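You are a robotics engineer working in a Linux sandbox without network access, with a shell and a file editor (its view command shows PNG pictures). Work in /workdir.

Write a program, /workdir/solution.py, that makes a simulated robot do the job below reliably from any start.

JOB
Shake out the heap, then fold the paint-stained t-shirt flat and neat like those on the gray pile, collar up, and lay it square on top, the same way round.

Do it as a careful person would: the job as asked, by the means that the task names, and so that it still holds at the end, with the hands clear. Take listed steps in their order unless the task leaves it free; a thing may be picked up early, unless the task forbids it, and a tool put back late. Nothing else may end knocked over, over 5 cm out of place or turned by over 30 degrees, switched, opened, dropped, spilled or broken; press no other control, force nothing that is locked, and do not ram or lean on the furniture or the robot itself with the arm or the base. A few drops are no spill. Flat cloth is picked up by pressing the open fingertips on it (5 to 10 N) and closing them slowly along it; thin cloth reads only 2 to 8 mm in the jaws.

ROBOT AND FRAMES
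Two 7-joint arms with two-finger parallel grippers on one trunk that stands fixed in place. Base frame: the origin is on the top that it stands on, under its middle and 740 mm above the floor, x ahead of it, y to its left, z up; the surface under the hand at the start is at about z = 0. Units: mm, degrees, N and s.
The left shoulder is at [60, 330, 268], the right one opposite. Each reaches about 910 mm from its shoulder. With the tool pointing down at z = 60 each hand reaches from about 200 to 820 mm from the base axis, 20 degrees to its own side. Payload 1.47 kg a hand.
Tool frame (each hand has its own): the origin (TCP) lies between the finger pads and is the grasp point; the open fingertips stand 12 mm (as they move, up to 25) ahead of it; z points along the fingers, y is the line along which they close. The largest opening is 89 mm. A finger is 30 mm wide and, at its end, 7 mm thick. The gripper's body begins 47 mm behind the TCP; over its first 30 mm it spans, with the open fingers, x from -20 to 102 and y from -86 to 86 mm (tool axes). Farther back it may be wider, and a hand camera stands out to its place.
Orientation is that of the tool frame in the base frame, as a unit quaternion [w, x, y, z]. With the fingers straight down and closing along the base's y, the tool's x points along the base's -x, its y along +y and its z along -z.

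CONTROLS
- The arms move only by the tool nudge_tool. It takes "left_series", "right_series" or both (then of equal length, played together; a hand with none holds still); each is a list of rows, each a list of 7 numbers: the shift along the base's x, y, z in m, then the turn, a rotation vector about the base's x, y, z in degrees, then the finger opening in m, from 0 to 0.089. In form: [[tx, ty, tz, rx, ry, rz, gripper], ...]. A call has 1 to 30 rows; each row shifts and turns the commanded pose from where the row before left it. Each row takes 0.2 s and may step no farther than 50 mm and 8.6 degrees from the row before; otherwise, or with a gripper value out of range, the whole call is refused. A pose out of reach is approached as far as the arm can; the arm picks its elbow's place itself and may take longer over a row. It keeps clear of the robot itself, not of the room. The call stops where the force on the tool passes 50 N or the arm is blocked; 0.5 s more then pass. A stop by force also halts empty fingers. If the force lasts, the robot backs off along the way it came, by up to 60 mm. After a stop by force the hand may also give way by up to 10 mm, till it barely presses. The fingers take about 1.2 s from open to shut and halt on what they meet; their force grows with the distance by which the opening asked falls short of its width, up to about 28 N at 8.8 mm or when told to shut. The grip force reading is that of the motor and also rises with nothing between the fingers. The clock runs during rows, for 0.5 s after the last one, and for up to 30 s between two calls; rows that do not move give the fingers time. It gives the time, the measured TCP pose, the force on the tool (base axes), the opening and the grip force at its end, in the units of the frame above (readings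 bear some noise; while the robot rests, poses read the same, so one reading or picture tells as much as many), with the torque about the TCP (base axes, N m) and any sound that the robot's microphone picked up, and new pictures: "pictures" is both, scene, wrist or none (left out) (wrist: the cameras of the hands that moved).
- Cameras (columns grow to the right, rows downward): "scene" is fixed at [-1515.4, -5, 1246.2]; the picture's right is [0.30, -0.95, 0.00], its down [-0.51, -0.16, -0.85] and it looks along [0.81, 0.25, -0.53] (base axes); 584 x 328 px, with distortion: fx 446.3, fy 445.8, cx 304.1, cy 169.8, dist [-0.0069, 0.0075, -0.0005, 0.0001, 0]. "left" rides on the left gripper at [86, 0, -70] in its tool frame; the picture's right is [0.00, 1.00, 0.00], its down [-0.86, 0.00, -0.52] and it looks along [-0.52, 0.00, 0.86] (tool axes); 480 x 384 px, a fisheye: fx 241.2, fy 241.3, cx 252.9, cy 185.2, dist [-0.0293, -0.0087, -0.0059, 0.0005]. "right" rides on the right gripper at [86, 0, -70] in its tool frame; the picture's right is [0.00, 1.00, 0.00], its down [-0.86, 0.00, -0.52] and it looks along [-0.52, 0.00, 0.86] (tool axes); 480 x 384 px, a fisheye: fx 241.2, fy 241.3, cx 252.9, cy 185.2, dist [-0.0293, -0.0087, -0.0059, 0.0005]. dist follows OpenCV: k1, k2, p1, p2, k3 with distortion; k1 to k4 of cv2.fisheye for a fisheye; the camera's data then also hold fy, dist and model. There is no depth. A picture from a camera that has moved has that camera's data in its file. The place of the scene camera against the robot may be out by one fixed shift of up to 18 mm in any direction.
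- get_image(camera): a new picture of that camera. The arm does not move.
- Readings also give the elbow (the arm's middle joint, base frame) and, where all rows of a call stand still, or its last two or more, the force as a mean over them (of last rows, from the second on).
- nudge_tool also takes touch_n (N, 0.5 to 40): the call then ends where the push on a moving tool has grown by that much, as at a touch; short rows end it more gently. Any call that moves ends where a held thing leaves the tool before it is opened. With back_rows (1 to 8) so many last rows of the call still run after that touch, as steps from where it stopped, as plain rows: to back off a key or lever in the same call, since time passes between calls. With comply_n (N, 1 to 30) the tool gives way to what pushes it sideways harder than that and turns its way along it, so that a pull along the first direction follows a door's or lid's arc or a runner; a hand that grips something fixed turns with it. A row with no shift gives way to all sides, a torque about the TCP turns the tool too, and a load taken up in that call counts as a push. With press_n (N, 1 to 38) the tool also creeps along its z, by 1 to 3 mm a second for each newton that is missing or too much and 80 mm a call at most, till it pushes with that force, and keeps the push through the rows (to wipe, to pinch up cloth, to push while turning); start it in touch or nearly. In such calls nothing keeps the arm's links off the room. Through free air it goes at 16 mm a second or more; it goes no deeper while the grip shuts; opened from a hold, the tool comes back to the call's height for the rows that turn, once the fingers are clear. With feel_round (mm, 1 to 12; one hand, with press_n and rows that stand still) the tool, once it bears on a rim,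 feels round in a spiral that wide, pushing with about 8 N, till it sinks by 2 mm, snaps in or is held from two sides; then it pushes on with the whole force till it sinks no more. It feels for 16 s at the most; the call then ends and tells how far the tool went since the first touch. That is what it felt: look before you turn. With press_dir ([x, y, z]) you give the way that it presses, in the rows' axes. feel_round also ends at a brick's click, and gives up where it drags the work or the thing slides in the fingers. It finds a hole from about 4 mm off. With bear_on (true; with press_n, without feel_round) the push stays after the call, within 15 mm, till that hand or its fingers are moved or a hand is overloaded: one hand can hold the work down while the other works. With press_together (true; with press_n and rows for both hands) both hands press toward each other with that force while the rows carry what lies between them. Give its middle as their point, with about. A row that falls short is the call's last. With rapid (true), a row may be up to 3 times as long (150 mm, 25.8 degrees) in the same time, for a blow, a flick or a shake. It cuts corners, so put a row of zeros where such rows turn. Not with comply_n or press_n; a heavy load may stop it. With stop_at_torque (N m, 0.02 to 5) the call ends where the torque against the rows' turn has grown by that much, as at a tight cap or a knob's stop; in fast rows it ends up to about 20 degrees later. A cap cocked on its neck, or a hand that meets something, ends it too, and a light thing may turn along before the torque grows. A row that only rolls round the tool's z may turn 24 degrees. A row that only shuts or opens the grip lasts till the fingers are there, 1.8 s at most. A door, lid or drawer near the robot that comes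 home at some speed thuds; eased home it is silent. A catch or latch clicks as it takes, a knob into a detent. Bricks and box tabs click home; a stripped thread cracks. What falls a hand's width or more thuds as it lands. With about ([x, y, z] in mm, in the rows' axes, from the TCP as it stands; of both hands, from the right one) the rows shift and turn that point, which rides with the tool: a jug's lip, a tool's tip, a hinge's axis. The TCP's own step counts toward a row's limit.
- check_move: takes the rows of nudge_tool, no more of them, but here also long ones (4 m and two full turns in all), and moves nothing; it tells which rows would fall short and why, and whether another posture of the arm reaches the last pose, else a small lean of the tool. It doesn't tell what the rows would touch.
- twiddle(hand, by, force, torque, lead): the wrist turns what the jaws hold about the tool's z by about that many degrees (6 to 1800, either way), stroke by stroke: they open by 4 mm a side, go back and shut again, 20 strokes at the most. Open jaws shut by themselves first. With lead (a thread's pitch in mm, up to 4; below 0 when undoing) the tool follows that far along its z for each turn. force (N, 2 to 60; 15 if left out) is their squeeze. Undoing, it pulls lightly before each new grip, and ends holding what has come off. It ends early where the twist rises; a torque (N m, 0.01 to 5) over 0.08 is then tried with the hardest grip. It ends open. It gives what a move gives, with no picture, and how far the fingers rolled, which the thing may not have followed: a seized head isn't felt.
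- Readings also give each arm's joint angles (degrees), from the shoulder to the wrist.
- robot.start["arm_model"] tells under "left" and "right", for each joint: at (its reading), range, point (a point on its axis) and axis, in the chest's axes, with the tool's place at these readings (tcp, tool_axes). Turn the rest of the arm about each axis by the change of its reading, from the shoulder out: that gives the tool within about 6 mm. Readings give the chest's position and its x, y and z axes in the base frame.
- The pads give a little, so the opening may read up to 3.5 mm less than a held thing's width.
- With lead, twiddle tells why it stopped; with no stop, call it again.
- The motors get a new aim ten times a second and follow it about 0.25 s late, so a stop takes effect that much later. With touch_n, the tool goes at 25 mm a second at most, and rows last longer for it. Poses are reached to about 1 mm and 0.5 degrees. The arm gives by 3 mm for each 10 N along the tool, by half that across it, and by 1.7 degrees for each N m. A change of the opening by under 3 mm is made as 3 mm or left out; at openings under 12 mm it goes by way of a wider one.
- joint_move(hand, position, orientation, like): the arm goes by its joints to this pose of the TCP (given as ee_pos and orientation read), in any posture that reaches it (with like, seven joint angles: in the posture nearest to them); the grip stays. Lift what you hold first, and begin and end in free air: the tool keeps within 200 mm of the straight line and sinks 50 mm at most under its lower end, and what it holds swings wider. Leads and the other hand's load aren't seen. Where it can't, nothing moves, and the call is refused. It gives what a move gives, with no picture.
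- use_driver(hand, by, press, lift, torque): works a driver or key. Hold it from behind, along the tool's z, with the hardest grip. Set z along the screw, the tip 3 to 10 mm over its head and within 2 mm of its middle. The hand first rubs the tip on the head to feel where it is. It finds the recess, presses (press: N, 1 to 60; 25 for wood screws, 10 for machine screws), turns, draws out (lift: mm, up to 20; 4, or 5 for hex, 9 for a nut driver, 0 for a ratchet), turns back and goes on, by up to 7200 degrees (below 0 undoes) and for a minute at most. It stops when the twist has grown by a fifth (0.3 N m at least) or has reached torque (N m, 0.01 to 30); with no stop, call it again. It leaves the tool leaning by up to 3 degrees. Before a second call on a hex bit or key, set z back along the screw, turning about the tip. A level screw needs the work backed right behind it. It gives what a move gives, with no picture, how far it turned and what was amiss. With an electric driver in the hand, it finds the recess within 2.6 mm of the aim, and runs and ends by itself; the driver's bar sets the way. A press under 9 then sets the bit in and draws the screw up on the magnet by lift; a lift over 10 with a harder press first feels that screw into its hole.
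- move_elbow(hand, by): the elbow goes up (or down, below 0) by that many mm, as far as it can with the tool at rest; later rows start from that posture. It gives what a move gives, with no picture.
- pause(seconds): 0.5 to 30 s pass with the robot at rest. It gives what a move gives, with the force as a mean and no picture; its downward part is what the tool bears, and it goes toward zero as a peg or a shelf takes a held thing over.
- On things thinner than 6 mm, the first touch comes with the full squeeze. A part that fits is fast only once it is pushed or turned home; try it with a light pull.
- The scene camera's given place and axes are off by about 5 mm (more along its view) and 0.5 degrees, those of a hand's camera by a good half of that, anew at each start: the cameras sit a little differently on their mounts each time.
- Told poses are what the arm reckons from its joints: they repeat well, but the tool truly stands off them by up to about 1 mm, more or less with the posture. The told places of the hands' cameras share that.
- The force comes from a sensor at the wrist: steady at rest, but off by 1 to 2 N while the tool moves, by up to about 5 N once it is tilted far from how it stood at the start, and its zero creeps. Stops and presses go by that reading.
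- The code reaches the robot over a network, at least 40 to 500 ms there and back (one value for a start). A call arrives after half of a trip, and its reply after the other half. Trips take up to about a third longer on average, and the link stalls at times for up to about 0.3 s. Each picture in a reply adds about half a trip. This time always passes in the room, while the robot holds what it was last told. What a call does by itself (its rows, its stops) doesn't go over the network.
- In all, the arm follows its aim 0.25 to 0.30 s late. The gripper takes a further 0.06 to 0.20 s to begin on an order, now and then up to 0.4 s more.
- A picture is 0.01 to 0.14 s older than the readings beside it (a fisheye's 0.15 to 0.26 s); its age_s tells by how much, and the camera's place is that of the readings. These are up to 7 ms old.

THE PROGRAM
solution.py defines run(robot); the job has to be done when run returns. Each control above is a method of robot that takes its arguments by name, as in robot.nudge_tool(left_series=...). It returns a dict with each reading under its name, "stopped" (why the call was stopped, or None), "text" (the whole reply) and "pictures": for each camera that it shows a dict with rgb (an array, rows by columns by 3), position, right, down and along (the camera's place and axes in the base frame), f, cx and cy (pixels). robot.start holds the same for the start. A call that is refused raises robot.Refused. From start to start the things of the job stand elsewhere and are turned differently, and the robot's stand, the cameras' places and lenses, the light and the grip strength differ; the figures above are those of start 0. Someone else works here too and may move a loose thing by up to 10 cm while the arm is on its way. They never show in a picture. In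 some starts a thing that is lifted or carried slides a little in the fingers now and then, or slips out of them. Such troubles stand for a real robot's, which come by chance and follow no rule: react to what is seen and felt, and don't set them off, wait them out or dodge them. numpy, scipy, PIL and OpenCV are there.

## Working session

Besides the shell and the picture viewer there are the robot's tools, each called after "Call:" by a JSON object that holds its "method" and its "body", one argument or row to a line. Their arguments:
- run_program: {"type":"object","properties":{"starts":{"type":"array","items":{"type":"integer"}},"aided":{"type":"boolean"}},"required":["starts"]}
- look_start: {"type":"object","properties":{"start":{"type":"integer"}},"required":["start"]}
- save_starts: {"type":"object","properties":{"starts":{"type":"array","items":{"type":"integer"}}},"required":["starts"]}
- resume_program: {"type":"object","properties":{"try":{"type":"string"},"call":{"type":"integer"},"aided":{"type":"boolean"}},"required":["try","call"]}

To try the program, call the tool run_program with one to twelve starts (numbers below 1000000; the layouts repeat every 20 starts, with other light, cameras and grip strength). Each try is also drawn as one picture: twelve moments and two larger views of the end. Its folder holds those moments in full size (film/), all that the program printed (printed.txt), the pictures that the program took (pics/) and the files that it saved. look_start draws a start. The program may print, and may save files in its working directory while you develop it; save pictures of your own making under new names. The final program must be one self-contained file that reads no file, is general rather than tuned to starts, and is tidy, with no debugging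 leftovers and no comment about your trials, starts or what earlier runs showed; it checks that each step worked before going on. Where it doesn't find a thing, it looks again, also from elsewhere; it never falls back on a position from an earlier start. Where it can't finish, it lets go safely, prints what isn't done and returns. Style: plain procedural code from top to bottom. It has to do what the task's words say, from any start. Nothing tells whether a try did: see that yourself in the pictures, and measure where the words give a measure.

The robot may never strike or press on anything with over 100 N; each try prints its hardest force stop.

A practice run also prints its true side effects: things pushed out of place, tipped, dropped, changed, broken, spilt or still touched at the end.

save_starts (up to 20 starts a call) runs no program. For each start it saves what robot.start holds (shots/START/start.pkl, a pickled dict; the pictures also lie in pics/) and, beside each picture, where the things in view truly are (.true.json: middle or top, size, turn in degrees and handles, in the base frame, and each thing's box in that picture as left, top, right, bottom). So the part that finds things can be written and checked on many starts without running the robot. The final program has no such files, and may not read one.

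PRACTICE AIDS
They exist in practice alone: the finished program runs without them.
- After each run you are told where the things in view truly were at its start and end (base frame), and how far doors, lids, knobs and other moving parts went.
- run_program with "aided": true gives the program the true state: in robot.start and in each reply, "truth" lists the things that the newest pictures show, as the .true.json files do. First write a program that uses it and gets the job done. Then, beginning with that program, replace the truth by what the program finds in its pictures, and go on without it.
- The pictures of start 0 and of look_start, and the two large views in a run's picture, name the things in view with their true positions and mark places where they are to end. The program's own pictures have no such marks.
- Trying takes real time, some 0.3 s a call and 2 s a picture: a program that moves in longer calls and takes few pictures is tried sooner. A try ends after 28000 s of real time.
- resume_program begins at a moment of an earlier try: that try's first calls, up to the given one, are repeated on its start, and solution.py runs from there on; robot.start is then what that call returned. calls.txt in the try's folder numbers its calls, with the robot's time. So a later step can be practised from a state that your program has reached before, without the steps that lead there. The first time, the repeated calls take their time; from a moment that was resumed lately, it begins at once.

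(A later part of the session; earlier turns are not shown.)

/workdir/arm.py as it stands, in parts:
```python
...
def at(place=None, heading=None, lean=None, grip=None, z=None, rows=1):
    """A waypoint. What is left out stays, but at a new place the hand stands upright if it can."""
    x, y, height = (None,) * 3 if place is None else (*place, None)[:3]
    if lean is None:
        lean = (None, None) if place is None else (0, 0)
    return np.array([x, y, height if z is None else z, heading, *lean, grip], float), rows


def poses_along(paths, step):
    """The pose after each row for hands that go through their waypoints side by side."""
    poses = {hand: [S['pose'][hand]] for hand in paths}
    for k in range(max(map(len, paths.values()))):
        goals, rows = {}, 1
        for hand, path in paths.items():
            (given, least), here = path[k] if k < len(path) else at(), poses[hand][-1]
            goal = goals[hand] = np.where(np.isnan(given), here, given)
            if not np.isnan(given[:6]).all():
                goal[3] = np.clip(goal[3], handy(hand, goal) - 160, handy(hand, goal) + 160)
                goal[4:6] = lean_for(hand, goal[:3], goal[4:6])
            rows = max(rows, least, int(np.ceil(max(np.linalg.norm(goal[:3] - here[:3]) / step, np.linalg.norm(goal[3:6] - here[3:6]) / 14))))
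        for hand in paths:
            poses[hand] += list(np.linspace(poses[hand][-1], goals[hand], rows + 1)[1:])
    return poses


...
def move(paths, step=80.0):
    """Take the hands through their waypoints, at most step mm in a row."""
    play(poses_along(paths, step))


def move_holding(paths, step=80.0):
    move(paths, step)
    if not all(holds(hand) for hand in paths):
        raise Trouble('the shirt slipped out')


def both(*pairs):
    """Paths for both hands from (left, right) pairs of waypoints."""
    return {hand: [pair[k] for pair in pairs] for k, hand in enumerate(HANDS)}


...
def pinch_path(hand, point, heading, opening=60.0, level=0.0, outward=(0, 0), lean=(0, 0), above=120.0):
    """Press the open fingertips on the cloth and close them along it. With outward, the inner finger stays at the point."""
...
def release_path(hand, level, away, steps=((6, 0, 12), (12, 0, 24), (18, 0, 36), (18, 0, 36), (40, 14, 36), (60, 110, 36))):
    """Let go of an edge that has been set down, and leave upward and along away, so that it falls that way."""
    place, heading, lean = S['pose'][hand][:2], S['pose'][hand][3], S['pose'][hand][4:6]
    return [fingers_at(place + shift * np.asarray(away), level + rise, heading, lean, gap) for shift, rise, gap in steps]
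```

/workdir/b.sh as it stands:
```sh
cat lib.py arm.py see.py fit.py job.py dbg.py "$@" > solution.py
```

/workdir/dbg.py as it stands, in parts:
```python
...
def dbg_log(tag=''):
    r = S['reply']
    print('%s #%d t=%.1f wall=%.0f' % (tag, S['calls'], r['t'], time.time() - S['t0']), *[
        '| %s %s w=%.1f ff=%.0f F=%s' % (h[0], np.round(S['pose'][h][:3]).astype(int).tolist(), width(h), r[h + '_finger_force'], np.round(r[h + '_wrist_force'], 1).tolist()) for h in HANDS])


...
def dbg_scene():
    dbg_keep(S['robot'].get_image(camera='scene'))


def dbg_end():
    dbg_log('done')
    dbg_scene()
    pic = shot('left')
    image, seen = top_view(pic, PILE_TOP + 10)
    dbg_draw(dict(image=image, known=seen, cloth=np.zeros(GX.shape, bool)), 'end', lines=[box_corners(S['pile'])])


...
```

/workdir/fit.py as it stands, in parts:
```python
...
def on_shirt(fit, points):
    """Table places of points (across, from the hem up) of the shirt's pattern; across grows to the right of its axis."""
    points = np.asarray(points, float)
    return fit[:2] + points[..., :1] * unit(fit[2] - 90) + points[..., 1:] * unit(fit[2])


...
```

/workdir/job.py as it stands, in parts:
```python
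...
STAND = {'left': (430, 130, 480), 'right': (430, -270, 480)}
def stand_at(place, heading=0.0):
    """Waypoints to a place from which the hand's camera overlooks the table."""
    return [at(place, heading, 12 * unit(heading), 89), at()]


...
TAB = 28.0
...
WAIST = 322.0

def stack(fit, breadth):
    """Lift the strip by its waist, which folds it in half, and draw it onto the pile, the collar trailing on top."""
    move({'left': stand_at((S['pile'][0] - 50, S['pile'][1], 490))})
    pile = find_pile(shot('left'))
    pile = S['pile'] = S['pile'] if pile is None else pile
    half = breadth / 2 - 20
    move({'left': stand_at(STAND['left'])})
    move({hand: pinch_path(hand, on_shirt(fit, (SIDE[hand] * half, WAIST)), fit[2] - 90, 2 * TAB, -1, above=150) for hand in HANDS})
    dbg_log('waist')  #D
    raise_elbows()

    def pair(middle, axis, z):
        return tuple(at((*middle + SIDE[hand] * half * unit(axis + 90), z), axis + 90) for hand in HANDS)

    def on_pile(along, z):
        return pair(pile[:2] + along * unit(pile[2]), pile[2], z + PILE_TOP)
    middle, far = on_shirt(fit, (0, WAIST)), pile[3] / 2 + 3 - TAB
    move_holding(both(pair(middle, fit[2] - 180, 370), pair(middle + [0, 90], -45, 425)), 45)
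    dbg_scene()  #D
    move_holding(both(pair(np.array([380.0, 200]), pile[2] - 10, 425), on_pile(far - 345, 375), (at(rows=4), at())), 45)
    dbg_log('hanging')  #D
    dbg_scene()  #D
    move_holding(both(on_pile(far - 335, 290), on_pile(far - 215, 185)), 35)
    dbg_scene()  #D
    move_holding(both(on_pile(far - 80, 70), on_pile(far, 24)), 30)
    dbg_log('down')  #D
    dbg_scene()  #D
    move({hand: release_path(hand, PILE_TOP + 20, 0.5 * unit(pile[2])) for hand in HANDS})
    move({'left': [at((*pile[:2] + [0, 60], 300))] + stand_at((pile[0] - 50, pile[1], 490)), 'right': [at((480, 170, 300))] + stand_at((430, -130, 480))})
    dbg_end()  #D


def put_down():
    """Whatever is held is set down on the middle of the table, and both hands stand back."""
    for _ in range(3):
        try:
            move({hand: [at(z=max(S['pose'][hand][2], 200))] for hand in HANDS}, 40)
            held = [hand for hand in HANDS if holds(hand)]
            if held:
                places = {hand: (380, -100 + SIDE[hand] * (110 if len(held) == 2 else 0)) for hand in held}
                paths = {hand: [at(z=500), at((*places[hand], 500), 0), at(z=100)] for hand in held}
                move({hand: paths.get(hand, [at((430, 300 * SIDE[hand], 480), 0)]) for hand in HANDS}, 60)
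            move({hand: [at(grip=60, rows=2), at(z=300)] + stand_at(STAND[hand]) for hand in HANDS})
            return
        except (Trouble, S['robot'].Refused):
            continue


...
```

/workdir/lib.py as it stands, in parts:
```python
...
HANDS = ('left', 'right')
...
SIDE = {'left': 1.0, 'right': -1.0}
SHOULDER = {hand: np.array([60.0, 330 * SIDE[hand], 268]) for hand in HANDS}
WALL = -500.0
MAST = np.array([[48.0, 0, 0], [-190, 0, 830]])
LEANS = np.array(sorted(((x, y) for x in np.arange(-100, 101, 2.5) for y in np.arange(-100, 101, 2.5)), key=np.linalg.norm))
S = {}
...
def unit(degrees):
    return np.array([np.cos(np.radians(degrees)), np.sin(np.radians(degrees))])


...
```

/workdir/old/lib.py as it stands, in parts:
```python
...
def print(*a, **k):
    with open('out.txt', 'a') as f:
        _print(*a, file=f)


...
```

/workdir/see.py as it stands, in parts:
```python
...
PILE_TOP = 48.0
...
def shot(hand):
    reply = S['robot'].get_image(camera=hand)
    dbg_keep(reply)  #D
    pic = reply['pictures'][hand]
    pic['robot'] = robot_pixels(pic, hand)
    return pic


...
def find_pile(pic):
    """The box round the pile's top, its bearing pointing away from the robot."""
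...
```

```bash
cd /workdir && cat see.py fit.py dbg.py && cat r2.py state.py | cut -c1-220 && cat fall.sh f3.py fake.py
```

```text
# ---------------------------------------------------------------- seeing

CELL = 2.0
PILE_TOP = 48.0
FAR, NEAR, LEFT, RIGHT = 700.0, 60.0, 780.0, -520.0
GX, GY = np.meshgrid(np.arange(FAR, NEAR, -CELL), np.arange(LEFT, RIGHT, -CELL), indexing='ij')
TABLE = (GX < 668) & (GY > -484) & (GY < 738) & ~((GX < 250) & (GY > 605))


def cell_of(points):
    points = np.asarray(points, float)
    return np.stack([(LEFT - points[..., 1]) / CELL, (FAR - points[..., 0]) / CELL], -1)


def place_of(cells):
    cells = np.asarray(cells, float)
    return np.stack([FAR - cells[..., 1] * CELL, LEFT - cells[..., 0] * CELL], -1)


def disc(radius):
    size = 2 * int(round(radius / CELL)) + 1
    return cv2.getStructuringElement(cv2.MORPH_ELLIPSE, (size, size))


def morph(mask, how, radius):
    return cv2.morphologyEx(mask.astype(np.uint8), how, disc(radius)) > 0


def polygon(points):
    mask = np.zeros(GX.shape, np.uint8)
    cv2.fillPoly(mask, [np.round(cell_of(points) * 8).astype(np.int32)], 1, shift=3)
    return mask > 0


def project(pic, points):
    """Pixels of points in a fisheye picture, and their angles from its axis."""
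    d = (points - np.array(pic['position'])) @ np.array([pic['right'], pic['down'], pic['along']]).T
    across = np.hypot(d[..., 0], d[..., 1]) + 1e-9
    angle = np.arctan2(across, d[..., 2])
    scale = angle * np.polyval(list(pic['dist'])[::-1] + [1], np.minimum(angle, 1.3) ** 2) / across
    return pic['f'] * scale * d[..., 0] + pic['cx'], pic['fy'] * scale * d[..., 1] + pic['cy'], angle


def robot_pixels(pic, hand):
    """Where the robot itself may show in the picture of that hand's camera."""
    mask = np.zeros(pic['rgb'].shape[:2], np.uint8)
    mask[312:] = 1
    place, turned = measured(hand)
    half = width(hand) / 2
    for side in (-1, 1):
        corners = [(x, side * y, z) for x in (-17, 17) for y, z in ((half - 3, tip(2 * half) + 3), (half + 10, tip(2 * half) + 3), (half - 3, -45), (half + 22, -20), (half + 48, -45))]
        u, v, _ = project(pic, place + turned.apply(corners))
        cv2.fillConvexPoly(mask, cv2.convexHull(np.c_[u, v].astype(np.int32)), 1)
    mask = cv2.dilate(mask, np.ones((7, 7), np.uint8))
    limbs = [((40, 0, 0), (30, 0, 100), 55), (*MAST, 30)]
    for h in HANDS:
        tcp, turn, points, axes = chain(h, joints(h))
        limbs += [(points[0] * [1, 1, 0], points[0], 72), (points[0], points[3], 95)]
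        if h != hand:
            body = tcp - 85 * turn[:, 2] + 30 * turn[:, 0]
            limbs += [(points[3], points[4], 125), (points[4], body, 95), (body, tcp - 15 * turn[:, 2], 45 + width(h) / 2)]
    for a, b, radius in limbs:
        beads = np.linspace(a, b, 12)
        for u, v, angle, distance in zip(*project(pic, beads), np.linalg.norm(beads - pic['position'], axis=1)):
            if angle < 1.5 and distance > radius:
                cv2.circle(mask, (int(u), int(v)), int(pic['f'] * np.arcsin(radius / distance) * 1.1), 1, -1)
    return mask


def top_view(pic, z=0.0):
    """The picture as a map of the level z, and where that map is good."""
    u, v, angle = project(pic, np.dstack([GX, GY, np.full_like(GX, z)]))
    u, v = u.astype(np.float32), v.astype(np.float32)
    image = cv2.remap(pic['rgb'].astype(np.float32), u, v, cv2.INTER_LINEAR)
    hidden = cv2.remap(pic['robot'], u, v, cv2.INTER_NEAREST, borderValue=1) > 0
    return image, ~hidden & (angle < 0.97) & (v > 2)


def not_wood(image, seen):
    """What lacks the table's brown."""
    tone = np.log(cv2.GaussianBlur(image, (0, 0), 1.0) + 4)
    brown = 0.5 * tone[..., 0] + tone[..., 1] - 1.5 * tone[..., 2]
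    values = brown[seen & TABLE]
    wood = np.median(values[values > np.percentile(values, 96) - 0.15])
    return (brown < wood - 0.22) & seen & TABLE


def pieces(mask, least):
    """The connected parts of at least that area (mm2), holes filled, largest first."""
    contours = [c for c in cv2.findContours(mask.astype(np.uint8), cv2.RETR_EXTERNAL, cv2.CHAIN_APPROX_NONE)[0] if cv2.contourArea(c) * CELL ** 2 >= least]
    return [cv2.drawContours(np.zeros(GX.shape, np.uint8), [c], -1, 1, -1) > 0 for c in sorted(contours, key=cv2.contourArea, reverse=True)]


def shot(hand):
    reply = S['robot'].get_image(camera=hand)
    dbg_keep(reply)  #D
    pic = reply['pictures'][hand]
    pic['robot'] = robot_pixels(pic, hand)
    return pic


def points_of(mask):
    return np.c_[GX[mask], GY[mask]]


def box_corners(box):
    """Corners of a box [x, y, bearing, length, width]."""
    return box[:2] + np.array([[1, 1], [1, -1], [-1, -1], [-1, 1]]) * box[3:] / 2 @ np.array([unit(box[2]), unit(box[2] + 90)])


def find_pile(pic):
    """The box round the pile's top, its bearing pointing away from the robot."""
    view, seen = top_view(pic, PILE_TOP)
    for piece in pieces(morph(not_wood(view, seen), cv2.MORPH_OPEN, 36), 70000):
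        corners = cv2.boxPoints(cv2.minAreaRect(points_of(piece).astype(np.float32))).astype(float)
        short, long = sorted([corners[1] - corners[0], corners[2] - corners[1]], key=np.linalg.norm)
        box = np.array([*corners.mean(0), wrap(bearing(long), 180), np.linalg.norm(long), np.linalg.norm(short)])
        if 320 < box[3] < 420 and 250 < box[4] < 330:
            return box
    return None


def pile_shadow(pic, margin=12):
    """The part of the table's map that the pile covers or hides."""
    eye = np.array(pic['position'])
    corners = box_corners(S['pile'])
    spread = np.vstack([corners, eye[:2] + (corners - eye[:2]) * eye[2] / (eye[2] - PILE_TOP)])
    return morph(polygon(cv2.convexHull(spread.astype(np.float32))[:, 0]), cv2.MORPH_DILATE, margin)


def see_shirt(pics, z=3.0):
    """Maps of the shirt on the table from these pictures: image, cloth, and where the answer is known."""
    image, gray, known = np.zeros(GX.shape + (3,), np.float32), np.zeros(GX.shape, bool), np.zeros(GX.shape, bool)
    slant = np.full(GX.shape, np.inf)
    for pic in pics:
        view, seen = top_view(pic, z)
        x, y, height = pic['position']
        mine, other = np.hypot(GX - x, GY - y) / height, not_wood(view, seen)
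        free = seen & TABLE & ~pile_shadow(pic)
        if (other & free).sum() > 500:
            view *= 150 / np.median(view[other & free], 0)
        new = free & (mine < slant)
        image[new | (seen & ~known)], gray[new], slant[new] = view[new | (seen & ~known)], other[new], mine[new]
        known |= new
    spots = S['spots'] & known
    known &= ~spots
    share = cv2.GaussianBlur((gray & known).astype(np.float32), (0, 0), 6) / (cv2.GaussianBlur(known.astype(np.float32), (0, 0), 6) + 1e-6)
    found = pieces(morph(gray & (known | (spots & (share > 0.5))), cv2.MORPH_OPEN, 4), 2500)
    found = [f for f in found if morph(f, cv2.MORPH_ERODE, 14).any()]
    cloth = np.any(found, 0) if found else np.zeros(GX.shape, bool)
    return dict(image=image, cloth=cloth, known=known)


def look(hands=HANDS, z=3.0):
    return see_shirt([shot(hand) for hand in hands], z)


def ribs(view, zone):
    """The bearing of the knit's ribs, which run from hem to collar; None where the cloth is too crumpled to show them."""
    inside = morph(view['cloth'] & zone, cv2.MORPH_ERODE, 10).astype(np.float32)
    tone = np.log(view['image'].sum(2) + 12)
    fine = np.clip(tone - cv2.GaussianBlur(tone, (0, 0), 2.5), -0.02, 0.02) * cv2.GaussianBlur(inside, (0, 0), 2)
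    power = cv2.GaussianBlur(np.fft.fftshift(np.abs(np.fft.fft2(fine, (768, 768))) ** 2).astype(np.float32), (0, 0), 2)
    across, waves = unit(np.arange(180.0)), 768 * CELL / np.arange(10, 16, 0.2)
    polar = cv2.remap(power, np.float32(384 + np.outer(across[0], waves)), np.float32(384 - np.outer(across[1], waves)), cv2.INTER_LINEAR)
    strength = (polar / (np.median(polar, 0) + 1e-9)).max(1)
    print('   ribs', strength.argmax(), round(float(strength.max())))  #D
    return float(strength.argmax()) if strength.max() > 60 else None


# ---------------------------------------------------------------- the shirt's pattern

HALF = [(0, 0), (238, 0), (241, 408), (286, 392), (375, 517), (207, 622), (95, 659), (74, 682), (45, 671), (0, 667)]
OUTLINE = np.array(HALF + [(-u, v) for u, v in HALF[-2:0:-1]], float)


def on_shirt(fit, points):
    """Table places of points (across, from the hem up) of the shirt's pattern; across grows to the right of its axis."""
    points = np.asarray(points, float)
    return fit[:2] + points[..., :1] * unit(fit[2] - 90) + points[..., 1:] * unit(fit[2])


def in_pattern(fit, points):
    return (np.asarray(points, float) - fit[:2]) @ np.array([unit(fit[2] - 90), unit(fit[2])]).T


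def gaps_to(outline, points):
    """Distances of points from a closed outline."""
    edges = np.roll(outline, -1, 0) - outline
    offsets = points[:, None] - outline
    share = np.clip((offsets * edges).sum(2) / (edges ** 2).sum(1), 0, 1)
    return np.linalg.norm(offsets - share[..., None] * edges, axis=2).min(1)


def rim_of(view, zone):
    """Points of the cloth's rim that are well inside the zone."""
    cells = np.vstack([c[:, 0] for c in cv2.findContours(view['cloth'].astype(np.uint8), cv2.RETR_EXTERNAL, cv2.CHAIN_APPROX_NONE)[0]])
    return place_of(cells[morph(zone, cv2.MORPH_ERODE, 4)[cells[:, 1], cells[:, 0]]])


def fit_shirt(view, zone, angles=range(0, 360, 4)):
    """Where the flat pattern matches the cloth in the zone: [x, y of the hem's middle, axis], and the area amiss."""
    zone = zone & view['known']
    votes = cv2.resize(((2.0 * view['cloth'] - 1) * zone).astype(np.float32), None, fx=0.25, fy=0.25, interpolation=cv2.INTER_AREA)
    votes, best = np.pad(votes, 80), (-np.inf,)
    for angle in angles:
        shape = on_shirt(np.array([0, 0, angle]), OUTLINE - [0, 330])
        stamp = cv2.fillPoly(np.zeros((105, 105), np.uint8), [np.round((52 - shape[:, ::-1] / (4 * CELL)) * 8).astype(np.int32)], 1, shift=3)
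        _, score, _, corner = cv2.minMaxLoc(cv2.matchTemplate(votes, stamp.astype(np.float32), cv2.TM_CCORR))
        best = max(best, (score, angle, corner))
    fit = np.r_[place_of((np.array(best[2]) - 28) * 4 + 1.5) - 330 * unit(best[1]), best[1]]
    rim = rim_of(view, zone)[::3]
    if len(rim) > 10:
        fit = least_squares(lambda f: gaps_to(OUTLINE, in_pattern(f, rim)), fit, loss='cauchy', f_scale=5, x_scale=[1, 1, 0.2], max_nfev=25).x
    pattern = polygon(on_shirt(fit, OUTLINE))
    amiss = zone & ((view['cloth'] & ~morph(pattern, cv2.MORPH_DILATE, 14)) | (~view['cloth'] & morph(pattern, cv2.MORPH_ERODE, 14)))
    return fit, amiss.sum() * CELL ** 2


def stains(view):
    """The area of paint on the cloth's upper side."""
    inside = morph(view['cloth'], cv2.MORPH_ERODE, 16)
    tone = np.log(cv2.GaussianBlur(view['image'], (0, 0), 1.0) + 4)
    hue = tone - tone.mean(2, keepdims=True)
    return (morph(inside & (np.linalg.norm(hue - np.median(hue[inside], 0), axis=2) > 0.13), cv2.MORPH_OPEN, 2)).sum() * CELL ** 2




import time, json
_print = print


def print(*a, **k):
    with open('out.txt', 'a') as f:
        _print(*a, file=f)


def dbg_begin(robot):
    S.update(t0=time.time(), calls=-1)
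    dbg_keep(robot.start)


def dbg_log(tag=''):
    r = S['reply']
    print('%s #%d t=%.1f wall=%.0f' % (tag, S['calls'], r['t'], time.time() - S['t0']), *[
        '| %s %s w=%.1f ff=%.0f F=%s' % (h[0], np.round(S['pose'][h][:3]).astype(int).tolist(), width(h), r[h + '_finger_force'], np.round(r[h + '_wrist_force'], 1).tolist()) for h in HANDS])


def dbg_keep(reply):
    S['calls'] += 1
    with open('log.jsonl', 'a') as f:
        f.write(json.dumps(dict({k: v for k, v in reply.items() if k != 'pictures'}, call=S['calls'], shots=list(reply.get('pictures') or []), pose={h: S['pose'][h].tolist() for h in HANDS}), default=str) + '\n')
    for t in reply.get('truth', []):
        if 'paint' in t['name'] and reply.get('pictures'):
            new = np.array(t['own_corners'] + [t['neck']], float)
            if 'shown' not in S or np.abs(new - S['shown']).max() > 4:
                a, b, c = new[:3, :2]
                print('   truth #%d' % S['calls'], np.round(new).astype(int).tolist(), 'open', t['lies_open'], 'top', t['top_z'], 'up' if (b - a)[0] * (c - b)[1] > (b - a)[1] * (c - b)[0] else 'down')
            S['truth'], S['shown'] = t, new


def dbg_off():
    dbg_log('   OFF')
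    print([l for l in S['reply']['text'].split('\n') if 'reach' in l or 'stop' in l])


def dbg_scene():
    dbg_keep(S['robot'].get_image(camera='scene'))


def dbg_end():
    dbg_log('done')
    dbg_scene()
    pic = shot('left')
    image, seen = top_view(pic, PILE_TOP + 10)
    dbg_draw(dict(image=image, known=seen, cloth=np.zeros(GX.shape, bool)), 'end', lines=[box_corners(S['pile'])])


def dbg_draw(view, name, marks=(), lines=()):
    im = np.clip(view['image'] * 1.25, 0, 255).astype(np.uint8)
    cv2.drawContours(im, cv2.findContours(view['cloth'].astype(np.uint8), cv2.RETR_EXTERNAL, cv2.CHAIN_APPROX_NONE)[0], -1, (0, 255, 0), 1)
    for p in marks:
        cv2.circle(im, tuple(int(v) for v in cell_of(p[:2])), 4, (255, 0, 0), -1)
    for l in lines:
        cv2.polylines(im, [np.round(cell_of(l)).astype(np.int32)], True, (255, 255, 0), 1)
    if 'truth' in S:
        for p, t in zip(S['truth']['own_corners'] + [S['truth']['neck']], 'HHSSN'):
            cv2.putText(im, t, tuple(int(v) for v in cell_of(p[:2]) + [-4, 4]), 0, 0.4, (0, 0, 255) if p[2] < 60 else (0, 255, 255), 1)
    cv2.imwrite('d%03d_%s.png' % (S['calls'], name), im[:, :, ::-1])


def run(robot):
    restore(robot)
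    try:
        stack(*fold_sides())
    except (Trouble, robot.Refused) as trouble:
        print('Trouble:', trouble)
        dbg_scene()


def restore(robot):
    import base64, zlib
    robot.start['arm_model'] = {'left': {'at': [56.39, -36.95, -38.04, 131.26, -22.04, 80.16, -151.67], 'range': [[-175.0, 175.0], [-116.0, 118.0], [-175.0, 175.0], [-3.0, 181.0], [-175.0, 175.0], [-95.0, 178.0], [-175.0
    if 'left_joint angles' not in robot.start:
        robot.start.update({k: v for k, v in robot.pause(seconds=0.5).items() if k != 'pictures'})
    begin(robot)
    S['pile'] = np.array([438.9, 466.7, 4.3, 353.3, 282.5])
    S['spots'] = np.unpackbits(np.frombuffer(zlib.decompress(base64.b64decode('eJztXLHS5CYMXoaZo/knpExxOfIIKa86XiWPkDJF5nCqPEZexTMp7jWcKu2m28z8MYG1DdjGRgKl+Cf+irv9d20ZCSEJSfh2u3DhwoULFy68CXxFTVAOxATFKzFBbjtagszeaQneDDXPy
# sh fall.sh script starts... : runs the fake on these piles
f=$1; shift; sh b.sh dry.py
export OMP_NUM_THREADS=1 OPENBLAS_NUM_THREADS=1
echo "$@" | tr ' ' '\n' | xargs -P 2 -I{} sh -c "python $f {} > tmp/f_{}.txt 2>&1"
for s in "$@"; do echo == $s; tail -8 tmp/f_$s.txt | cut -c1-170; done
import fake, numpy as np, sys, json
sol=fake.load(); S=sol.S; st=int(sys.argv[1])
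F=fake.Fake(sol,st)
T=json.load(open('shots/%d/pics/000_scene.true.json'%st))['things']; t=max((t for t in T if 'folded' in t['name']),key=lambda t:t['centre'][2])
sol.begin(F); a=t['yaw']-90
sol.dry_setup(dict(ribs=[100]*9),[*(t['centre'][:2]+12*sol.unit(a)),a,353,283])
F.say=False; sol.dbg_log=lambda t='':None
sol.print=lambda *a: print(*a) if 'TIGHT' in a[0] or 'joint' in str(a) else None
sol.move({h: sol.stand_at(sol.STAND[h]) for h in sol.HANDS})
F.say=True if len(sys.argv)>2 else 2
F.taut=610; fit=sol.fold_sides()
sol.stack(*fit)
"""Kinematic stand-in: runs rows through my IK model and reports misses and clearances."""
import pickle, numpy as np, importlib, sys
from scipy.spatial.transform import Rotation as Rot
def seg(a,b,c,d):
    t=np.linspace(0,1,12)[:,None]
    return np.linalg.norm((a+(b-a)*t)[:,None]-(c+(d-c)*t)[None],axis=2).min()
class Fake:
    class Refused(Exception): pass
    def __init__(s,sol,start=0):
        s.sol=sol; s.start=pickle.load(open('/workdir/shots/%d/start.pkl'%start,'rb')); s.t=0
        s.q={h:np.array(s.start[h+'_joint angles'],float) for h in sol.HANDS}
        s.p={h:np.array(s.start[h+'_ee_pos'],float) for h in sol.HANDS}
        s.R={h:Rot.from_quat(np.roll(s.start[h+'_orientation'],-1)) for h in sol.HANDS}
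        s.w={h:89. for h in sol.HANDS}; s.say=True; s.taut=470
    def ik(s,h,n=8):
        sol=s.sol; q=s.q[h]; lo,hi=sol.S['arms'][h]['range'].T; Rm=s.R[h].as_matrix()
        for _ in range(n):
            c,T,P,A=sol.chain(h,q)
            e=np.r_[s.p[h]-c,300*Rot.from_matrix(Rm@T.T).as_rotvec()]
            if np.linalg.norm(e)<0.3: break
            J=np.vstack([np.cross(A,c-P).T,300*A.T]); en=e*min(1,50/np.linalg.norm(e))
            for k in range(2):
                dq=np.degrees(J.T@np.linalg.solve(J@J.T+400*np.eye(6),en))
                bad=(q+dq<lo)|(q+dq>hi)
                if not bad.any(): break
                J[:,bad]=0
            q=np.clip(q+dq,lo,hi)
        v=np.abs(q-s.q[h]).max(); s.q[h]=q
        return np.linalg.norm(e),v
    def limbs(s,h):
        c,T,P,A=s.sol.chain(h,s.q[h]); z=T[:,2]; x=T[:,0]; y=T[:,1]; o=35+s.w[h]*.4
        return [(P[0],P[3],60),(P[3],P[4],60),(P[3]+115*A[3]*s.sol.SIDE[h],P[4],38),(P[4],P[6],50),(P[6],c-90*z,45),(c-70*z-o*y,c-70*z+o*y,22),(c-70*z,c-70*z+80*x,28),(c-50*z,c+10*z,15+s.w[h]/2)]
    def reply(s):
        r=dict(t=s.t,stopped=None,text='',pictures={})
        for h in s.q:
            c,T,P,A=s.sol.chain(h,s.q[h]); ok=np.linalg.norm(c-s.p[h])<3
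            r.update({h+'_ee_pos':(s.p[h] if ok else c).tolist(),h+'_orientation':np.roll(s.R[h].as_quat(),1).tolist(),h+'_joint angles':s.q[h].tolist(),h+'_gripper_width':max(s.w[h],4.3),h+'_finger_force':0,h+'_wrist_force':[0,max(0,0.2*(np.linalg.norm(s.p['left']-s.p['right'])-s.taut)),0],h+'_elbow':P[3].tolist()})
        return r
    def nudge_tool(s,left_series=None,right_series=None,**k):
        ser={h:v for h,v in (('left',left_series),('right',right_series)) if v}
        n=len(list(ser.values())[0]); miss={h:0 for h in ser}; sp={h:0 for h in ser}; arms=wall=mast=base=cramp=j7=1e9; which=()
        for i in range(n):
            for h,v in ser.items():
                q0=s.q[h]
                for sub in range(4):
                    s.p[h]=s.p[h]+np.array(v[i][:3])*250; s.R[h]=Rot.from_rotvec(np.array(v[i][3:6])/4,degrees=True)*s.R[h]; s.w[h]=v[i][6]*1000
                    e,dv=s.ik(h)
                miss[h]=max(miss[h],e); sp[h]=max(sp[h],np.abs(s.q[h]-q0).max())
            L,R=s.limbs('left'),s.limbs('right')
            cramp=min(cramp,*[np.linalg.norm(l[0][0]-l[1][1]) for l in (L,R)]); j7=min(j7,*[175-abs(s.q[h][6]) for h in s.q])
            arms,which=min((arms,which),min((seg(a,b,c,d)-r1-r2,(i,j)) for i,(a,b,r1) in enumerate(L) for j,(c,d,r2) in enumerate(R)))
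            wall=min(wall,min(min(a[1],b[1])-r+500+18 for a,b,r in R[:3]),min(min(a[1],b[1])-r+500 for a,b,r in R[3:]+L[3:]))
            mast=min(mast,min(seg(a,b,*s.sol.MAST)-r-22 for a,b,r in L+R))
            base=min(base,min(seg(a,b,np.array([60,y,0]),np.array([60,y,290]))-r-65 for a,b,r in L[3:]+R[3:] for y in (330,-330)))
        s.t+=n*.2+.7
        if s.say==True or (s.say and (max(miss.values())>3 or min(arms,wall,mast,base,cramp-205,j7+7)<10)): print('t=%.1f rows=%d'%(s.t,n),*['%s %s miss=%.0f v=%.0f'%(h[0],np.round(s.p[h]).astype(int).tolist(),miss[h],sp[h]) for h in ser],which,'arms=%.0f wall=%.0f mast=%.0f base=%.0f cramp=%.0f j7=%.0f'%(arms,wall,mast,base,cramp,j7), '  <<<<' if max(miss.values())>3 or min(arms,wall,mast,base,cramp-205,j7+7)<10 else '')
        return s.reply()
    def joint_move(s,hand,like,**k):
        s.q[hand]=np.array(like); s.ik(hand); s.t+=1.5; return s.reply()
    def move_elbow(s,hand,by):
        sol=s.sol; Z=lambda q:sol.chain(hand,q)[2][3][2]; z=Z(s.q[hand])+by
        go=lambda w:sol.follow(hand,s.q[hand][None],s.p[hand],s.R[hand].as_matrix(),np.array([w*.7]))[0][0]
        way=max((1,-1),key=lambda w:Z(go(w))*np.sign(by))
        for _ in range(300):
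            if (Z(s.q[hand])-z)*np.sign(by)>=0: break
            n=go(way)
            if (Z(n)-Z(s.q[hand]))*np.sign(by)<0: break
            s.q[hand]=n
        s.t+=1.5; return s.reply()
def load():
    import solution as sol
    sol.dbg_keep=lambda r:None; sol.dbg_log=lambda t='':print('   --',t); sol.print=print
    return sol
```

```bash
cd /workdir && cat show.py pv.py mkstate.py off.py && ls runs && grep -n "def on_pile" -A14 old/job_018.py
```

```text
"""python show.py RUN : strip maps, last scene pictures, and the pile before/after in one sheet."""
import sys,glob,cv2,numpy as np,subprocess
d=sys.argv[1]; subprocess.run(['python','pv.py',d]); pv=cv2.imread('v/m.png')
maps=[cv2.imread(f) for f in sorted(glob.glob(d+'/d*strip.png'))[-2:]]
sc=sorted(glob.glob(d+'/pics/*scene.png'))[-6:]
ims=[cv2.resize(cv2.imread(f)[0:210,260:460],None,fx=1.33,fy=1.33,interpolation=cv2.INTER_CUBIC) for f in sc]
out=np.zeros((640+280,1600,3),np.uint8); out[:pv.shape[0],:pv.shape[1]]=pv
for k,m in enumerate(maps): out[320*k:320*k+320,950:1600]=m
row=np.hstack(ims); out[640:640+row.shape[0],:row.shape[1]]=row
cv2.imwrite('v/m.png',out)
"""python pv.py RUN... : pile before | after, in the pile's own frame, with the true box."""
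import sys, glob, json, numpy as np, cv2, vis, solution as sol
def rect(f, box, z):
    p=vis.load(f); A,B=np.meshgrid(np.arange(230,-230,-.8),np.arange(190,-190,-.8),indexing='ij')
    P=box[:2]+A[...,None]*sol.unit(box[2])+B[...,None]*sol.unit(box[2]+90)
    u,v,_=sol.project(p,np.dstack([P,np.full_like(A,z)]))
    im=cv2.remap(p['rgb'],u.astype(np.float32),v.astype(np.float32),cv2.INTER_CUBIC).astype(np.float32)
    g=np.median(im[200:380,150:320].reshape(-1,3),0); im=np.clip((im/g-1)*260+165,0,255).astype(np.uint8)
    for m,c in ((0,(255,255,0)),(25,(255,0,0))):
        cv2.rectangle(im,(int((190-143-m)/.8),int((230-186-m)/.8)),(int((190+143+m)/.8),int((230+186+m)/.8)),c,1)
    return im
ims=[]
for d in sys.argv[1:]:
    st=int(d.split('start')[-1].split('_')[0])
    T=json.load(open('shots/%d/pics/000_scene.true.json'%(st%20)))['things']; t=max((t for t in T if 'folded' in t['name']),key=lambda t:t['centre'][2])
    box=np.array([*t['centre'][:2],t['yaw']-90]); F=sorted(glob.glob(d+'/pics/*left.png'))
    near=[f for f in F if np.hypot(*(np.array(json.load(open(f[:-4]+'.json'))['position'][:2])-box[:2]))<110]
    if len(sys.argv)<4: ims.append(rect(near[-2],box,46))
    im=rect(near[-1],box,60); cv2.putText(im,d.split('/')[-1],(4,16),0,0.55,(255,255,0),1); ims.append(im)
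while len(ims)>4 and len(ims)%4: ims.append(ims[0]*0)
vis.save('v/m.png',np.vstack([np.hstack(ims[i:i+4]) for i in range(0,len(ims),4)]))
"""python mkstate.py RUN_DIR BODY_FILE -> res.py: resumes with the pile and spots of that run's first look."""
import sys, base64, zlib, pickle, subprocess
subprocess.run('sh b.sh', shell=True)
from off import *
pics=open_run(sys.argv[1])
model=json.loads(open(sys.argv[1]+'/log.jsonl').readline())['arm_model']
open('state.py','w').write('''

def restore(robot):
    import base64, zlib
    robot.start['arm_model'] = %r
    if 'left_joint angles' not in robot.start:
        robot.start.update({k: v for k, v in robot.pause(seconds=0.5).items() if k != 'pictures'})
    begin(robot)
    S['pile'] = np.array(%r)
    S['spots'] = np.unpackbits(np.frombuffer(zlib.decompress(base64.b64decode(%r)), np.uint8))[:GX.size].reshape(GX.shape) > 0
'''%(model,np.round(S['pile'],1).tolist(),base64.b64encode(zlib.compress(np.packbits(S['spots']).tobytes())).decode()))
"""Offline replay of a try's pictures through the program's perception."""
import json, glob, pickle, numpy as np, cv2, vis, os
import solution as sol
from solution import S
class R: pass
sol.dbg_keep=lambda r:None; sol.print=print
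def open_run(d,base=None):
    """Returns {call: pic}; base is the run whose first look is used."""
    if base: open_run(base)
    log=[json.loads(l) for l in open(d+'/log.jsonl')]
    st=int(d.split('start')[-1].split('_')[0]); r=R(); r.start=dict(log[0])
    if 'arm_model' not in r.start: r.start['arm_model']=pickle.load(open('/workdir/shots/%d/start.pkl'%(st%20),'rb'))['arm_model']
    sol.begin(r)
    files=sorted(f for f in glob.glob(d+'/pics/*.png') if not os.path.basename(f).startswith('000_') and 'scene' not in f)
    ent=[e for e in log if e['call']>0 and e['shots'] and e['shots']!=['scene']]
    files=files[len(files)-len(ent):]; pics={}; last=log[0]; full={}
    for e in log:
        if 'left_joint angles' in e and not e['shots']: last=e
        full[e['call']]=last
    for f,e in zip(files,ent):
        p=vis.load(f); hand=e['shots'][0]; assert hand in f
        S['reply']=full[e['call']]; p['robot']=sol.robot_pixels(p,hand); p.update(hand=hand,call=e['call'],reply=S['reply'],file=f,pose=e['pose'])
        nxt=[t for x in log if x['call']>=e['call'] for t in x.get('truth',[]) if 'paint' in t['name']]
        p['truth']=nxt[0] if nxt else None
        pics[e['call']]=p
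    if not base:
        it=iter(list(pics.values())); mv,sh=sol.move,sol.shot; sol.move=lambda *a,**k:None; sol.shot=lambda h:next(it); sol.first_look(); sol.move,sol.shot=mv,sh
    return pics
def view_at(pics,call,z=3):
    g=[p for c,p in pics.items() if c in (call-1,call)]
    v=sol.see_shirt(g,z); v['truth']=g[-1]['truth']; return v
def image(view,lines=(),marks=(),text=''):
    im=np.clip(view['image']*1.2,0,255).astype(np.uint8); truth=view.get('truth')
    cv2.drawContours(im,cv2.findContours(view['cloth'].astype(np.uint8),cv2.RETR_EXTERNAL,cv2.CHAIN_APPROX_NONE)[0],-1,(0,255,0),1)
    for l in lines: cv2.polylines(im,[np.round(sol.cell_of(l)).astype(np.int32)],True,(255,255,0),1)
    for p in marks: cv2.circle(im,tuple(int(v) for v in sol.cell_of(np.array(p)[:2])),4,(255,0,0),-1)
    if truth:
        for p,t in zip(truth['own_corners']+[truth['neck']],'HHSSN'): cv2.putText(im,t,tuple(int(v) for v in sol.cell_of(p[:2])+[-4,4]),0,0.4,(0,0,255) if p[2]<60 else (0,255,255),1)
    cv2.putText(im,text,(2,314),0,0.45,(255,255,0),1)
    return im
def sheet(ims,cols=2,out='/workdir/v/m.png'):
    ims=list(ims)
    while len(ims)%cols: ims.append(np.zeros_like(ims[0]))
    vis.save(out,np.vstack([np.hstack(ims[i:i+cols]) for i in range(0,len(ims),cols)]))
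002_start1
003_start0
004_start0
004_start1
004_start2
004_start3
005_start0
005_start1
005_start2
005_start3
005_start4
005_start5
006_start0
006_start1
007_start0
007_start1
007_start10
007_start11
007_start13
007_start16
007_start19
007_start2
007_start3
007_start5
007_start6
007_start9
008_start0
009_start2
010_start0
010_start10
010_start11
010_start2
010_start5
011_start10
012_start10
012_start2
012_start3
012_start8
013_start10
013_start2
013_start3
013_start8
014_start0
014_start10
014_start2
014_start5
015_start5
016_start5
017_start5
018_start5
390:    def on_pile(along, z):
391-        while np.linalg.norm(pair(pile[:2] + along * unit(pile[2]), pile[2], z + PILE_TOP)[1][0][:3] - SHOULDER['right']) > 912:
392-            along -= 2
393-        return pair(pile[:2] + along * unit(pile[2]), pile[2], z + PILE_TOP)
394-    far = pile[3] / 2 + 2
395-    top = pile[3] + 6 - GRIP_TO_COLLAR
396-    touch = far - (hang - top - 35) + 28
397-    back = -unit(axis)
398-    lift = [pair(middle + 25 * back, axis, 90), pair(middle + 70 * back, axis - 14, 340), pair(middle + 110 * back + [20, 0], 55, hang + 45)]
399-    move_holding(both(*lift[:2]), 45)
400-    dbg_scene()  #D
401-    move_holding(both(*lift[2:]), 45)
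402-    dbg_scene()  #D
403-    move_holding(both(pair(np.array([440.0, 230]), pile[2] + 10, hang + 75), on_pile(touch - 15, hang + 25), (at(rows=5), at())), 45)
404-    dbg_log('hanging')  #D
```

```bash
cd /workdir && python - <<'E'
import re
s=open('job.py').read()
a=s.index("def stack(fit, breadth):"); b=s.index("def put_down():")
new='''def stack(fit, breadth):
    """Lift the strip by its waist, which folds it in half, and draw it onto the pile, the collar trailing on top."""
    move({'left': stand_at((S['pile'][0] - 50, S['pile'][1], 490))})
    pile = find_pile(shot('left'))
    pile = S['pile'] = S['pile'] if pile is None else pile
    far = pile[3] / 2 + 3 - TAB
    grips = {hand: SIDE[hand] * (breadth / 2 - 20) for hand in HANDS}

    def pair(middle, axis, z):
        return tuple(at((*middle + grips[hand] * unit(axis + 90), z), axis + 90) for hand in HANDS)

    def on_pile(along, z):
        return pair(pile[:2] + along * unit(pile[2]), pile[2], z + PILE_TOP)
    while np.linalg.norm(on_pile(far, 24)[1][0][:3] - SHOULDER['right']) > REACH:
        grips['right'] += 2
    print('   grips', grips)  #D
    move({'left': stand_at(STAND['left'])})
    move({hand: pinch_path(hand, on_shirt(fit, (grips[hand], WAIST)), fit[2] - 90, 2 * TAB, -1, above=150) for hand in HANDS})
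    dbg_log('waist')  #D
    middle = on_shirt(fit, (0, WAIST))
    move_holding(both(pair(middle, fit[2] - 180, 370), pair(middle + [0, 90], -45, 425)), 45)
    dbg_scene()  #D
    move_holding(both(pair(np.array([380.0, 200]), pile[2] - 10, 425), on_pile(far - 345, 375), (at(rows=4), at())), 45)
    dbg_log('hanging')  #D
    dbg_scene()  #D
    move_holding(both(on_pile(far - 335, 290), on_pile(far - 215, 185)), 35)
    dbg_scene()  #D
    move_holding(both(on_pile(far - 80, 70), on_pile(far, 24)), 30)
    dbg_log('down')  #D
    dbg_scene()  #D
    move({hand: release_path(hand, PILE_TOP + 20, 0.5 * unit(pile[2])) for hand in HANDS})
    move({'left': [at((*pile[:2] + [0, 60], 300))] + stand_at((pile[0] - 50, pile[1], 490)), 'right': [at((480, 170, 300))] + stand_at((430, -130, 480))})
    dbg_end()  #D


'''
open('job.py','w').write(s[:a]+new+s[b:])
s=open('lib.py').read()
s=s.replace("WALL = -500.0\n","REACH = 902.0\nWALL = -500.0\n")
open('lib.py','w').write(s)
s=open('arm.py').read()
s=s.replace("""                goal[3] = np.clip(goal[3]""","""                goal[:3] -= (goal[:3] - SHOULDER[hand]) * max(0, 1 - REACH / np.linalg.norm(goal[:3] - SHOULDER[hand]))
                goal[3] = np.clip(goal[3]""")
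open('arm.py','w').write(s)
E
sed -i "s/if 'TIGHT' in a\[0\] or/if 'TIGHT' in a[0] or 'grips' in a[0] or/" f3.py
sh fall.sh f3.py 2 3 5 8 10 11 13 15 17 7
```

```text
Still running in the background as job /tmp/bash_jobs.1000/d500ab3efb8e (pid 5925).
```

```bash
cd /workdir && ps aux | grep f3.py | head; tail -3 tmp/f_*.txt | cut -c1-200
```

```text
agent     5929  0.0  0.1   5260  4156 ?        S    22:20   0:00 sh fall.sh f3.py 2 3 5 8 10 11 13 15 17 7
agent     5934  0.0  0.0   3660  2416 ?        S    22:20   0:00 xargs -P 2 -I{} sh -c python f3.py {} > tmp/f_{}.txt 2>&1
agent     5937  0.0  0.1   5260  4192 ?        S    22:20   0:00 sh -c python f3.py 3 > tmp/f_3.txt 2>&1
agent     5943  0.0  0.1   5260  4168 ?        S    22:20   0:00 sh -c python f3.py 10 > tmp/f_10.txt 2>&1
agent     6069  0.0  0.0   4320  2644 ?        S    22:29   0:00 grep f3.pytail: option used in invalid context -- 3
```

```bash
cd /workdir && kill -- -$(cat /tmp/bash_jobs.1000/d500ab3efb8e/pid); python - <<'E'
s=open('job.py').read()
a=s.index("    grips = {hand: SIDE[hand] * (breadth"); b=s.index("    dbg_log('waist')")
new='''    half = breadth / 2 - 20

    def pair(middle, axis, z):
        return tuple(at((*middle + SIDE[hand] * half * unit(axis + 90), z), axis + 90) for hand in HANDS)

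    def on_pile(along, z):
        left, right = pair(pile[:2] + along * unit(pile[2]), pile[2], z + PILE_TOP)
        while np.linalg.norm(right[0][:3] - SHOULDER['right']) > REACH:
            right[0][:2] -= unit(pile[2])
        return left, right
    print('   short', np.linalg.norm(on_pile(far, 24)[1][0][:2] - pile[:2] - far * unit(pile[2]) + half * unit(pile[2] + 90)).round())  #D
    move({'left': stand_at(STAND['left'])})
    move({hand: pinch_path(hand, on_shirt(fit, (SIDE[hand] * half, WAIST)), fit[2] - 90, 2 * TAB, -1, above=150) for hand in HANDS})
'''
open('job.py','w').write(s[:a]+new+s[b:])
E
sed -i "s/'grips' in a/'short' in a/" f3.py; sed -i 's/python $f {}/timeout 200 python $f {}/' fall.sh
time sh fall.sh f3.py 2 3 5 8 10 11 13 15 17 7
```

```text
== 2
t=24.1 rows=16 l [428, 130, 492] miss=0 v=11 r [428, -270, 492] miss=0 v=14 (5, 5) arms=215 wall=4 mast=120 base=92 cramp=235 j7=81   <<<<
   swivel right 6 [ 5. 23.] joint j1 -6 err 0.0
   short 0.0
== 3
   swivel right -5 [ 7. 26.] joint j1 -4 err 0.0
   swivel right 5 [ 9. 27.] joint j1 -5 err 0.0
   short 37.0
== 5
   short 0.0
== 8
   swivel right -17 [ 9. 47.] joint j1 2 err 0.0
   swivel right 14 [-24.  27.] joint j1 -5 err 0.0
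   swivel right 6 [ 7. 27.] joint j1 -4 err 0.0
   short 0.0
== 10
   swivel right -7 [ 4. 29.] joint j1 -2 err 0.0
   swivel right 8 [-0. 27.] joint j1 -5 err 0.0
   TIGHT left [7. 7.] [402. 201.  -1. -79.   0.   0.   0.] [600. 196. 620. -90.  45. -12.   0.]
   swivel left 30 [  7. 182.] joint j1 6 err 0.0
   short 93.0
== 11
   swivel right -6 [ 6. 27.] joint j1 -7 err 0.0
   swivel right 6 [ 5. 27.] joint j1 -6 err 0.0
   short 0.0
== 13
   swivel right -5 [ 3. 24.] joint j1 -5 err 0.0
t=25.6 rows=16 l [428, 130, 492] miss=0 v=11 r [428, -270, 492] miss=0 v=14 (5, 5) arms=215 wall=4 mast=120 base=92 cramp=235 j7=84   <<<<
   short 0.0
== 15
   swivel right -5 [10. 28.] joint j1 -1 err 0.0
   swivel right 7 [ 1. 27.] joint j1 -6 err 0.0
   short 44.0
== 17
   swivel left 30 [  6. 182.] joint j1 6 err 0.0
   short 0.0
== 7
   swivel right -17 [ 6. 39.] joint j1 1 err 0.0
   swivel right 15 [-27.  26.] joint j1 -4 err 0.0
   swivel right 5 [ 8. 27.] joint j1 -6 err 0.0
   short 40.0
real	0m13.313s
user	0m25.391s
sys	0m0.410s
```

```bash
cd /workdir && sh b.sh state.py r2.py && python -c "import ast;ast.parse(open('solution.py').read())"
```

```text
(no output)
```

Call:
{"method": "resume_program", "body": {
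  "try": "015_start5",
  "call": 91,
  "aided": true
}}

```text
start 5: the program ran to its end; ended at 283 s after 46 calls; force stops 0; side effects: none; picture: runs/019_start5/film.png
truly, at the start (base frame, mm): paint-stained t-shirt middle [230.0, 40.0, 40.0], its own corners (two of the hem, then the upper outer ends) [[134.0, 144.0, 2.0], [233.0, 46.0, 1.0], [115.0, 19.0, 2.0], [208.0, 139.0, 1.0]], the middle of its top edge [344.0, -44.0, 2.0], 13% lying open; folded gray t-shirt middle [425.0, 461.0, 38.0], turned 94.0 degrees; folded gray t-shirt middle [427.0, 464.0, 19.0], turned 92.0 degrees; shirt board middle [423.0, 464.0, 5.0], turned 93.0 degrees
truly, at the end (base frame, mm): paint-stained t-shirt middle [455.0, 466.0, 60.0], its own corners (two of the hem, then the upper outer ends) [[337.0, 347.0, 59.0], [327.0, 604.0, 28.0], [323.0, 511.0, 56.0], [378.0, 433.0, 57.0]], the middle of its top edge [278.0, 419.0, 50.0], 31% lying open
```

```bash
cd /workdir && grep -v "^gap" runs/019_start5/out.txt | cut -c1-420 && python show.py runs/019_start5 && ls runs/019_start5
```

```text
   truth #1 [[604, -384, 2], [325, -423, 20], [338, 129, 10], [634, 159, 1], [269, 233, 2]] open 0.77 top 35.0 down
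   ribs 101 1033
   flat fit [ 386. -420.  100.] 0.0 stains 0.0 layout [ 412. -430.  101.]
   hem top -4.0 656.0
   swivel right 6 [ 6. 28.] joint j1 -5 err 0.0
side #4 t=201.6 wall=82 | l [414, 222, -1] w=3.8 ff=28 F=[-0.9, -0.3, 9.3] | r [517, -379, -1] w=3.8 ff=10 F=[0.3, 0.2, 6.5]
   truth #10 [[607, -403, 556], [595, -383, 273], [557, 130, 151], [624, 148, 441], [595, 270, 504]] open 0.12 top 640.0 down
laid #11 t=213.8 wall=209 | l [167, 182, 12] w=3.5 ff=28 F=[0.3, -1.2, 3.3] | r [287, -436, 12] w=3.8 ff=9 F=[0.2, 1.9, 1.3]
   truth #13 [[344, -436, 8], [611, -372, 2], [631, 165, 2], [354, 122, 7], [254, 229, 2]] open 0.75 top 30.0 up
   ribs 103 604
   flat fit [ 400. -418.  102.] 0.0 stains 1304.0 layout [ 412. -430.  101.]
   hem top -1.0 655.0
   swivel right 6 [ 6. 28.] joint j1 -4 err 0.0
side #16 t=225.7 wall=284 | l [407, 223, -1] w=3.8 ff=28 F=[0.1, -1.6, 7.2] | r [529, -371, -1] w=3.8 ff=28 F=[-0.7, -0.3, 8.1]
   truth #23 [[590, -397, 289], [606, -389, 569], [626, 150, 441], [546, 105, 162], [600, 267, 488]] open 0.12 top 637.0 up
inward #24 t=238.3 wall=420 | l [157, 205, 205] w=3.5 ff=28 F=[0.1, -2.8, -1.0] | r [201, -427, 205] w=3.5 ff=28 F=[-0.5, 2.6, -0.5]
   truth #25 [[358, -428, 2], [202, -432, 148], [196, 109, 23], [455, 93, 1], [161, 225, 76]] open 0.42 top 229.0 down
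outward #26 t=241.7 wall=475 | l [520, 230, 14] w=3.5 ff=28 F=[-0.1, -2.4, 0.2] | r [564, -402, 14] w=3.5 ff=28 F=[-1.1, 2.5, 0.5]
   truth #28 [[379, -429, 2], [525, -407, 5], [351, 121, 10], [470, 93, 1], [388, 240, 2]] open 0.54 top 27.0 up
   strip [ 453. -420.   94.] [-142.0, -143.0, -142.0, -144.0, -145.0, -144.0, -145.0, -147.0, -148.0, -145.0, -142.0, -141.0, -143.0, -144.0, -141.0] [140.0, 120.0, 141.0, 142.0, 141.0, 138.0, 138.0, 137.0, 144.0, 145.0, 144.0, 144.0, 143.0, 142.0, 139.0] [282.0, 263.0, 283.0, 286.0, 286.0, 282.0, 283.0, 284.0, 292.0, 290.0, 286.0, 285.0, 286.0, 286.0, 280.0] [[0.0, 8.0, 10.0, 13.0, 13.0], [677.0, 679.0, 678.0, 686.0
   short 0.0
waist #34 t=261.2 wall=615 | l [555, -91, -1] w=6.6 ff=10 F=[0.4, 0.0, 6.2] | r [311, -106, -1] w=7.7 ff=19 F=[-0.6, 1.2, 12.1]
   truth #36 [[368, -93, 119], [531, 63, 120], [459, 4, 155], [404, -25, 194], [392, -15, 101]] open 0.09 top 449.0 up
hanging #37 t=270.5 wall=737 | l [239, 576, 423] w=4.5 ff=28 F=[0.5, -0.9, -0.5] | r [255, 332, 423] w=7.7 ff=18 F=[-0.3, 1.0, -0.1]
   truth #38 [[272, 356, 131], [263, 582, 119], [253, 495, 150], [250, 425, 205], [203, 407, 111]] open 0.09 top 457.0 up
   truth #40 [[284, 347, 50], [272, 599, 25], [255, 503, 49], [309, 426, 55], [231, 417, 2]] open 0.18 top 263.0 up
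down #41 t=277.1 wall=826 | l [583, 598, 72] w=4.9 ff=28 F=[0.1, -1.1, 0.3] | r [599, 354, 72] w=7.3 ff=18 F=[-1.5, 1.5, 1.0]
   truth #42 [[336, 347, 59], [327, 604, 29], [323, 511, 57], [378, 433, 59], [277, 419, 50]] open 0.3 top 108.0 up
done #44 t=282.4 wall=856 | l [390, 466, 490] w=88.9 ff=0 F=[0.4, -0.1, 0.3] | r [430, -130, 480] w=88.9 ff=0 F=[-0.4, 0.5, -0.2]
calls.txt
d002_flat.png
d014_flat.png
d029_strip.png
d046_end.png
film
film.png
log.jsonl
out.txt
pics
printed.txt
solution.py
```

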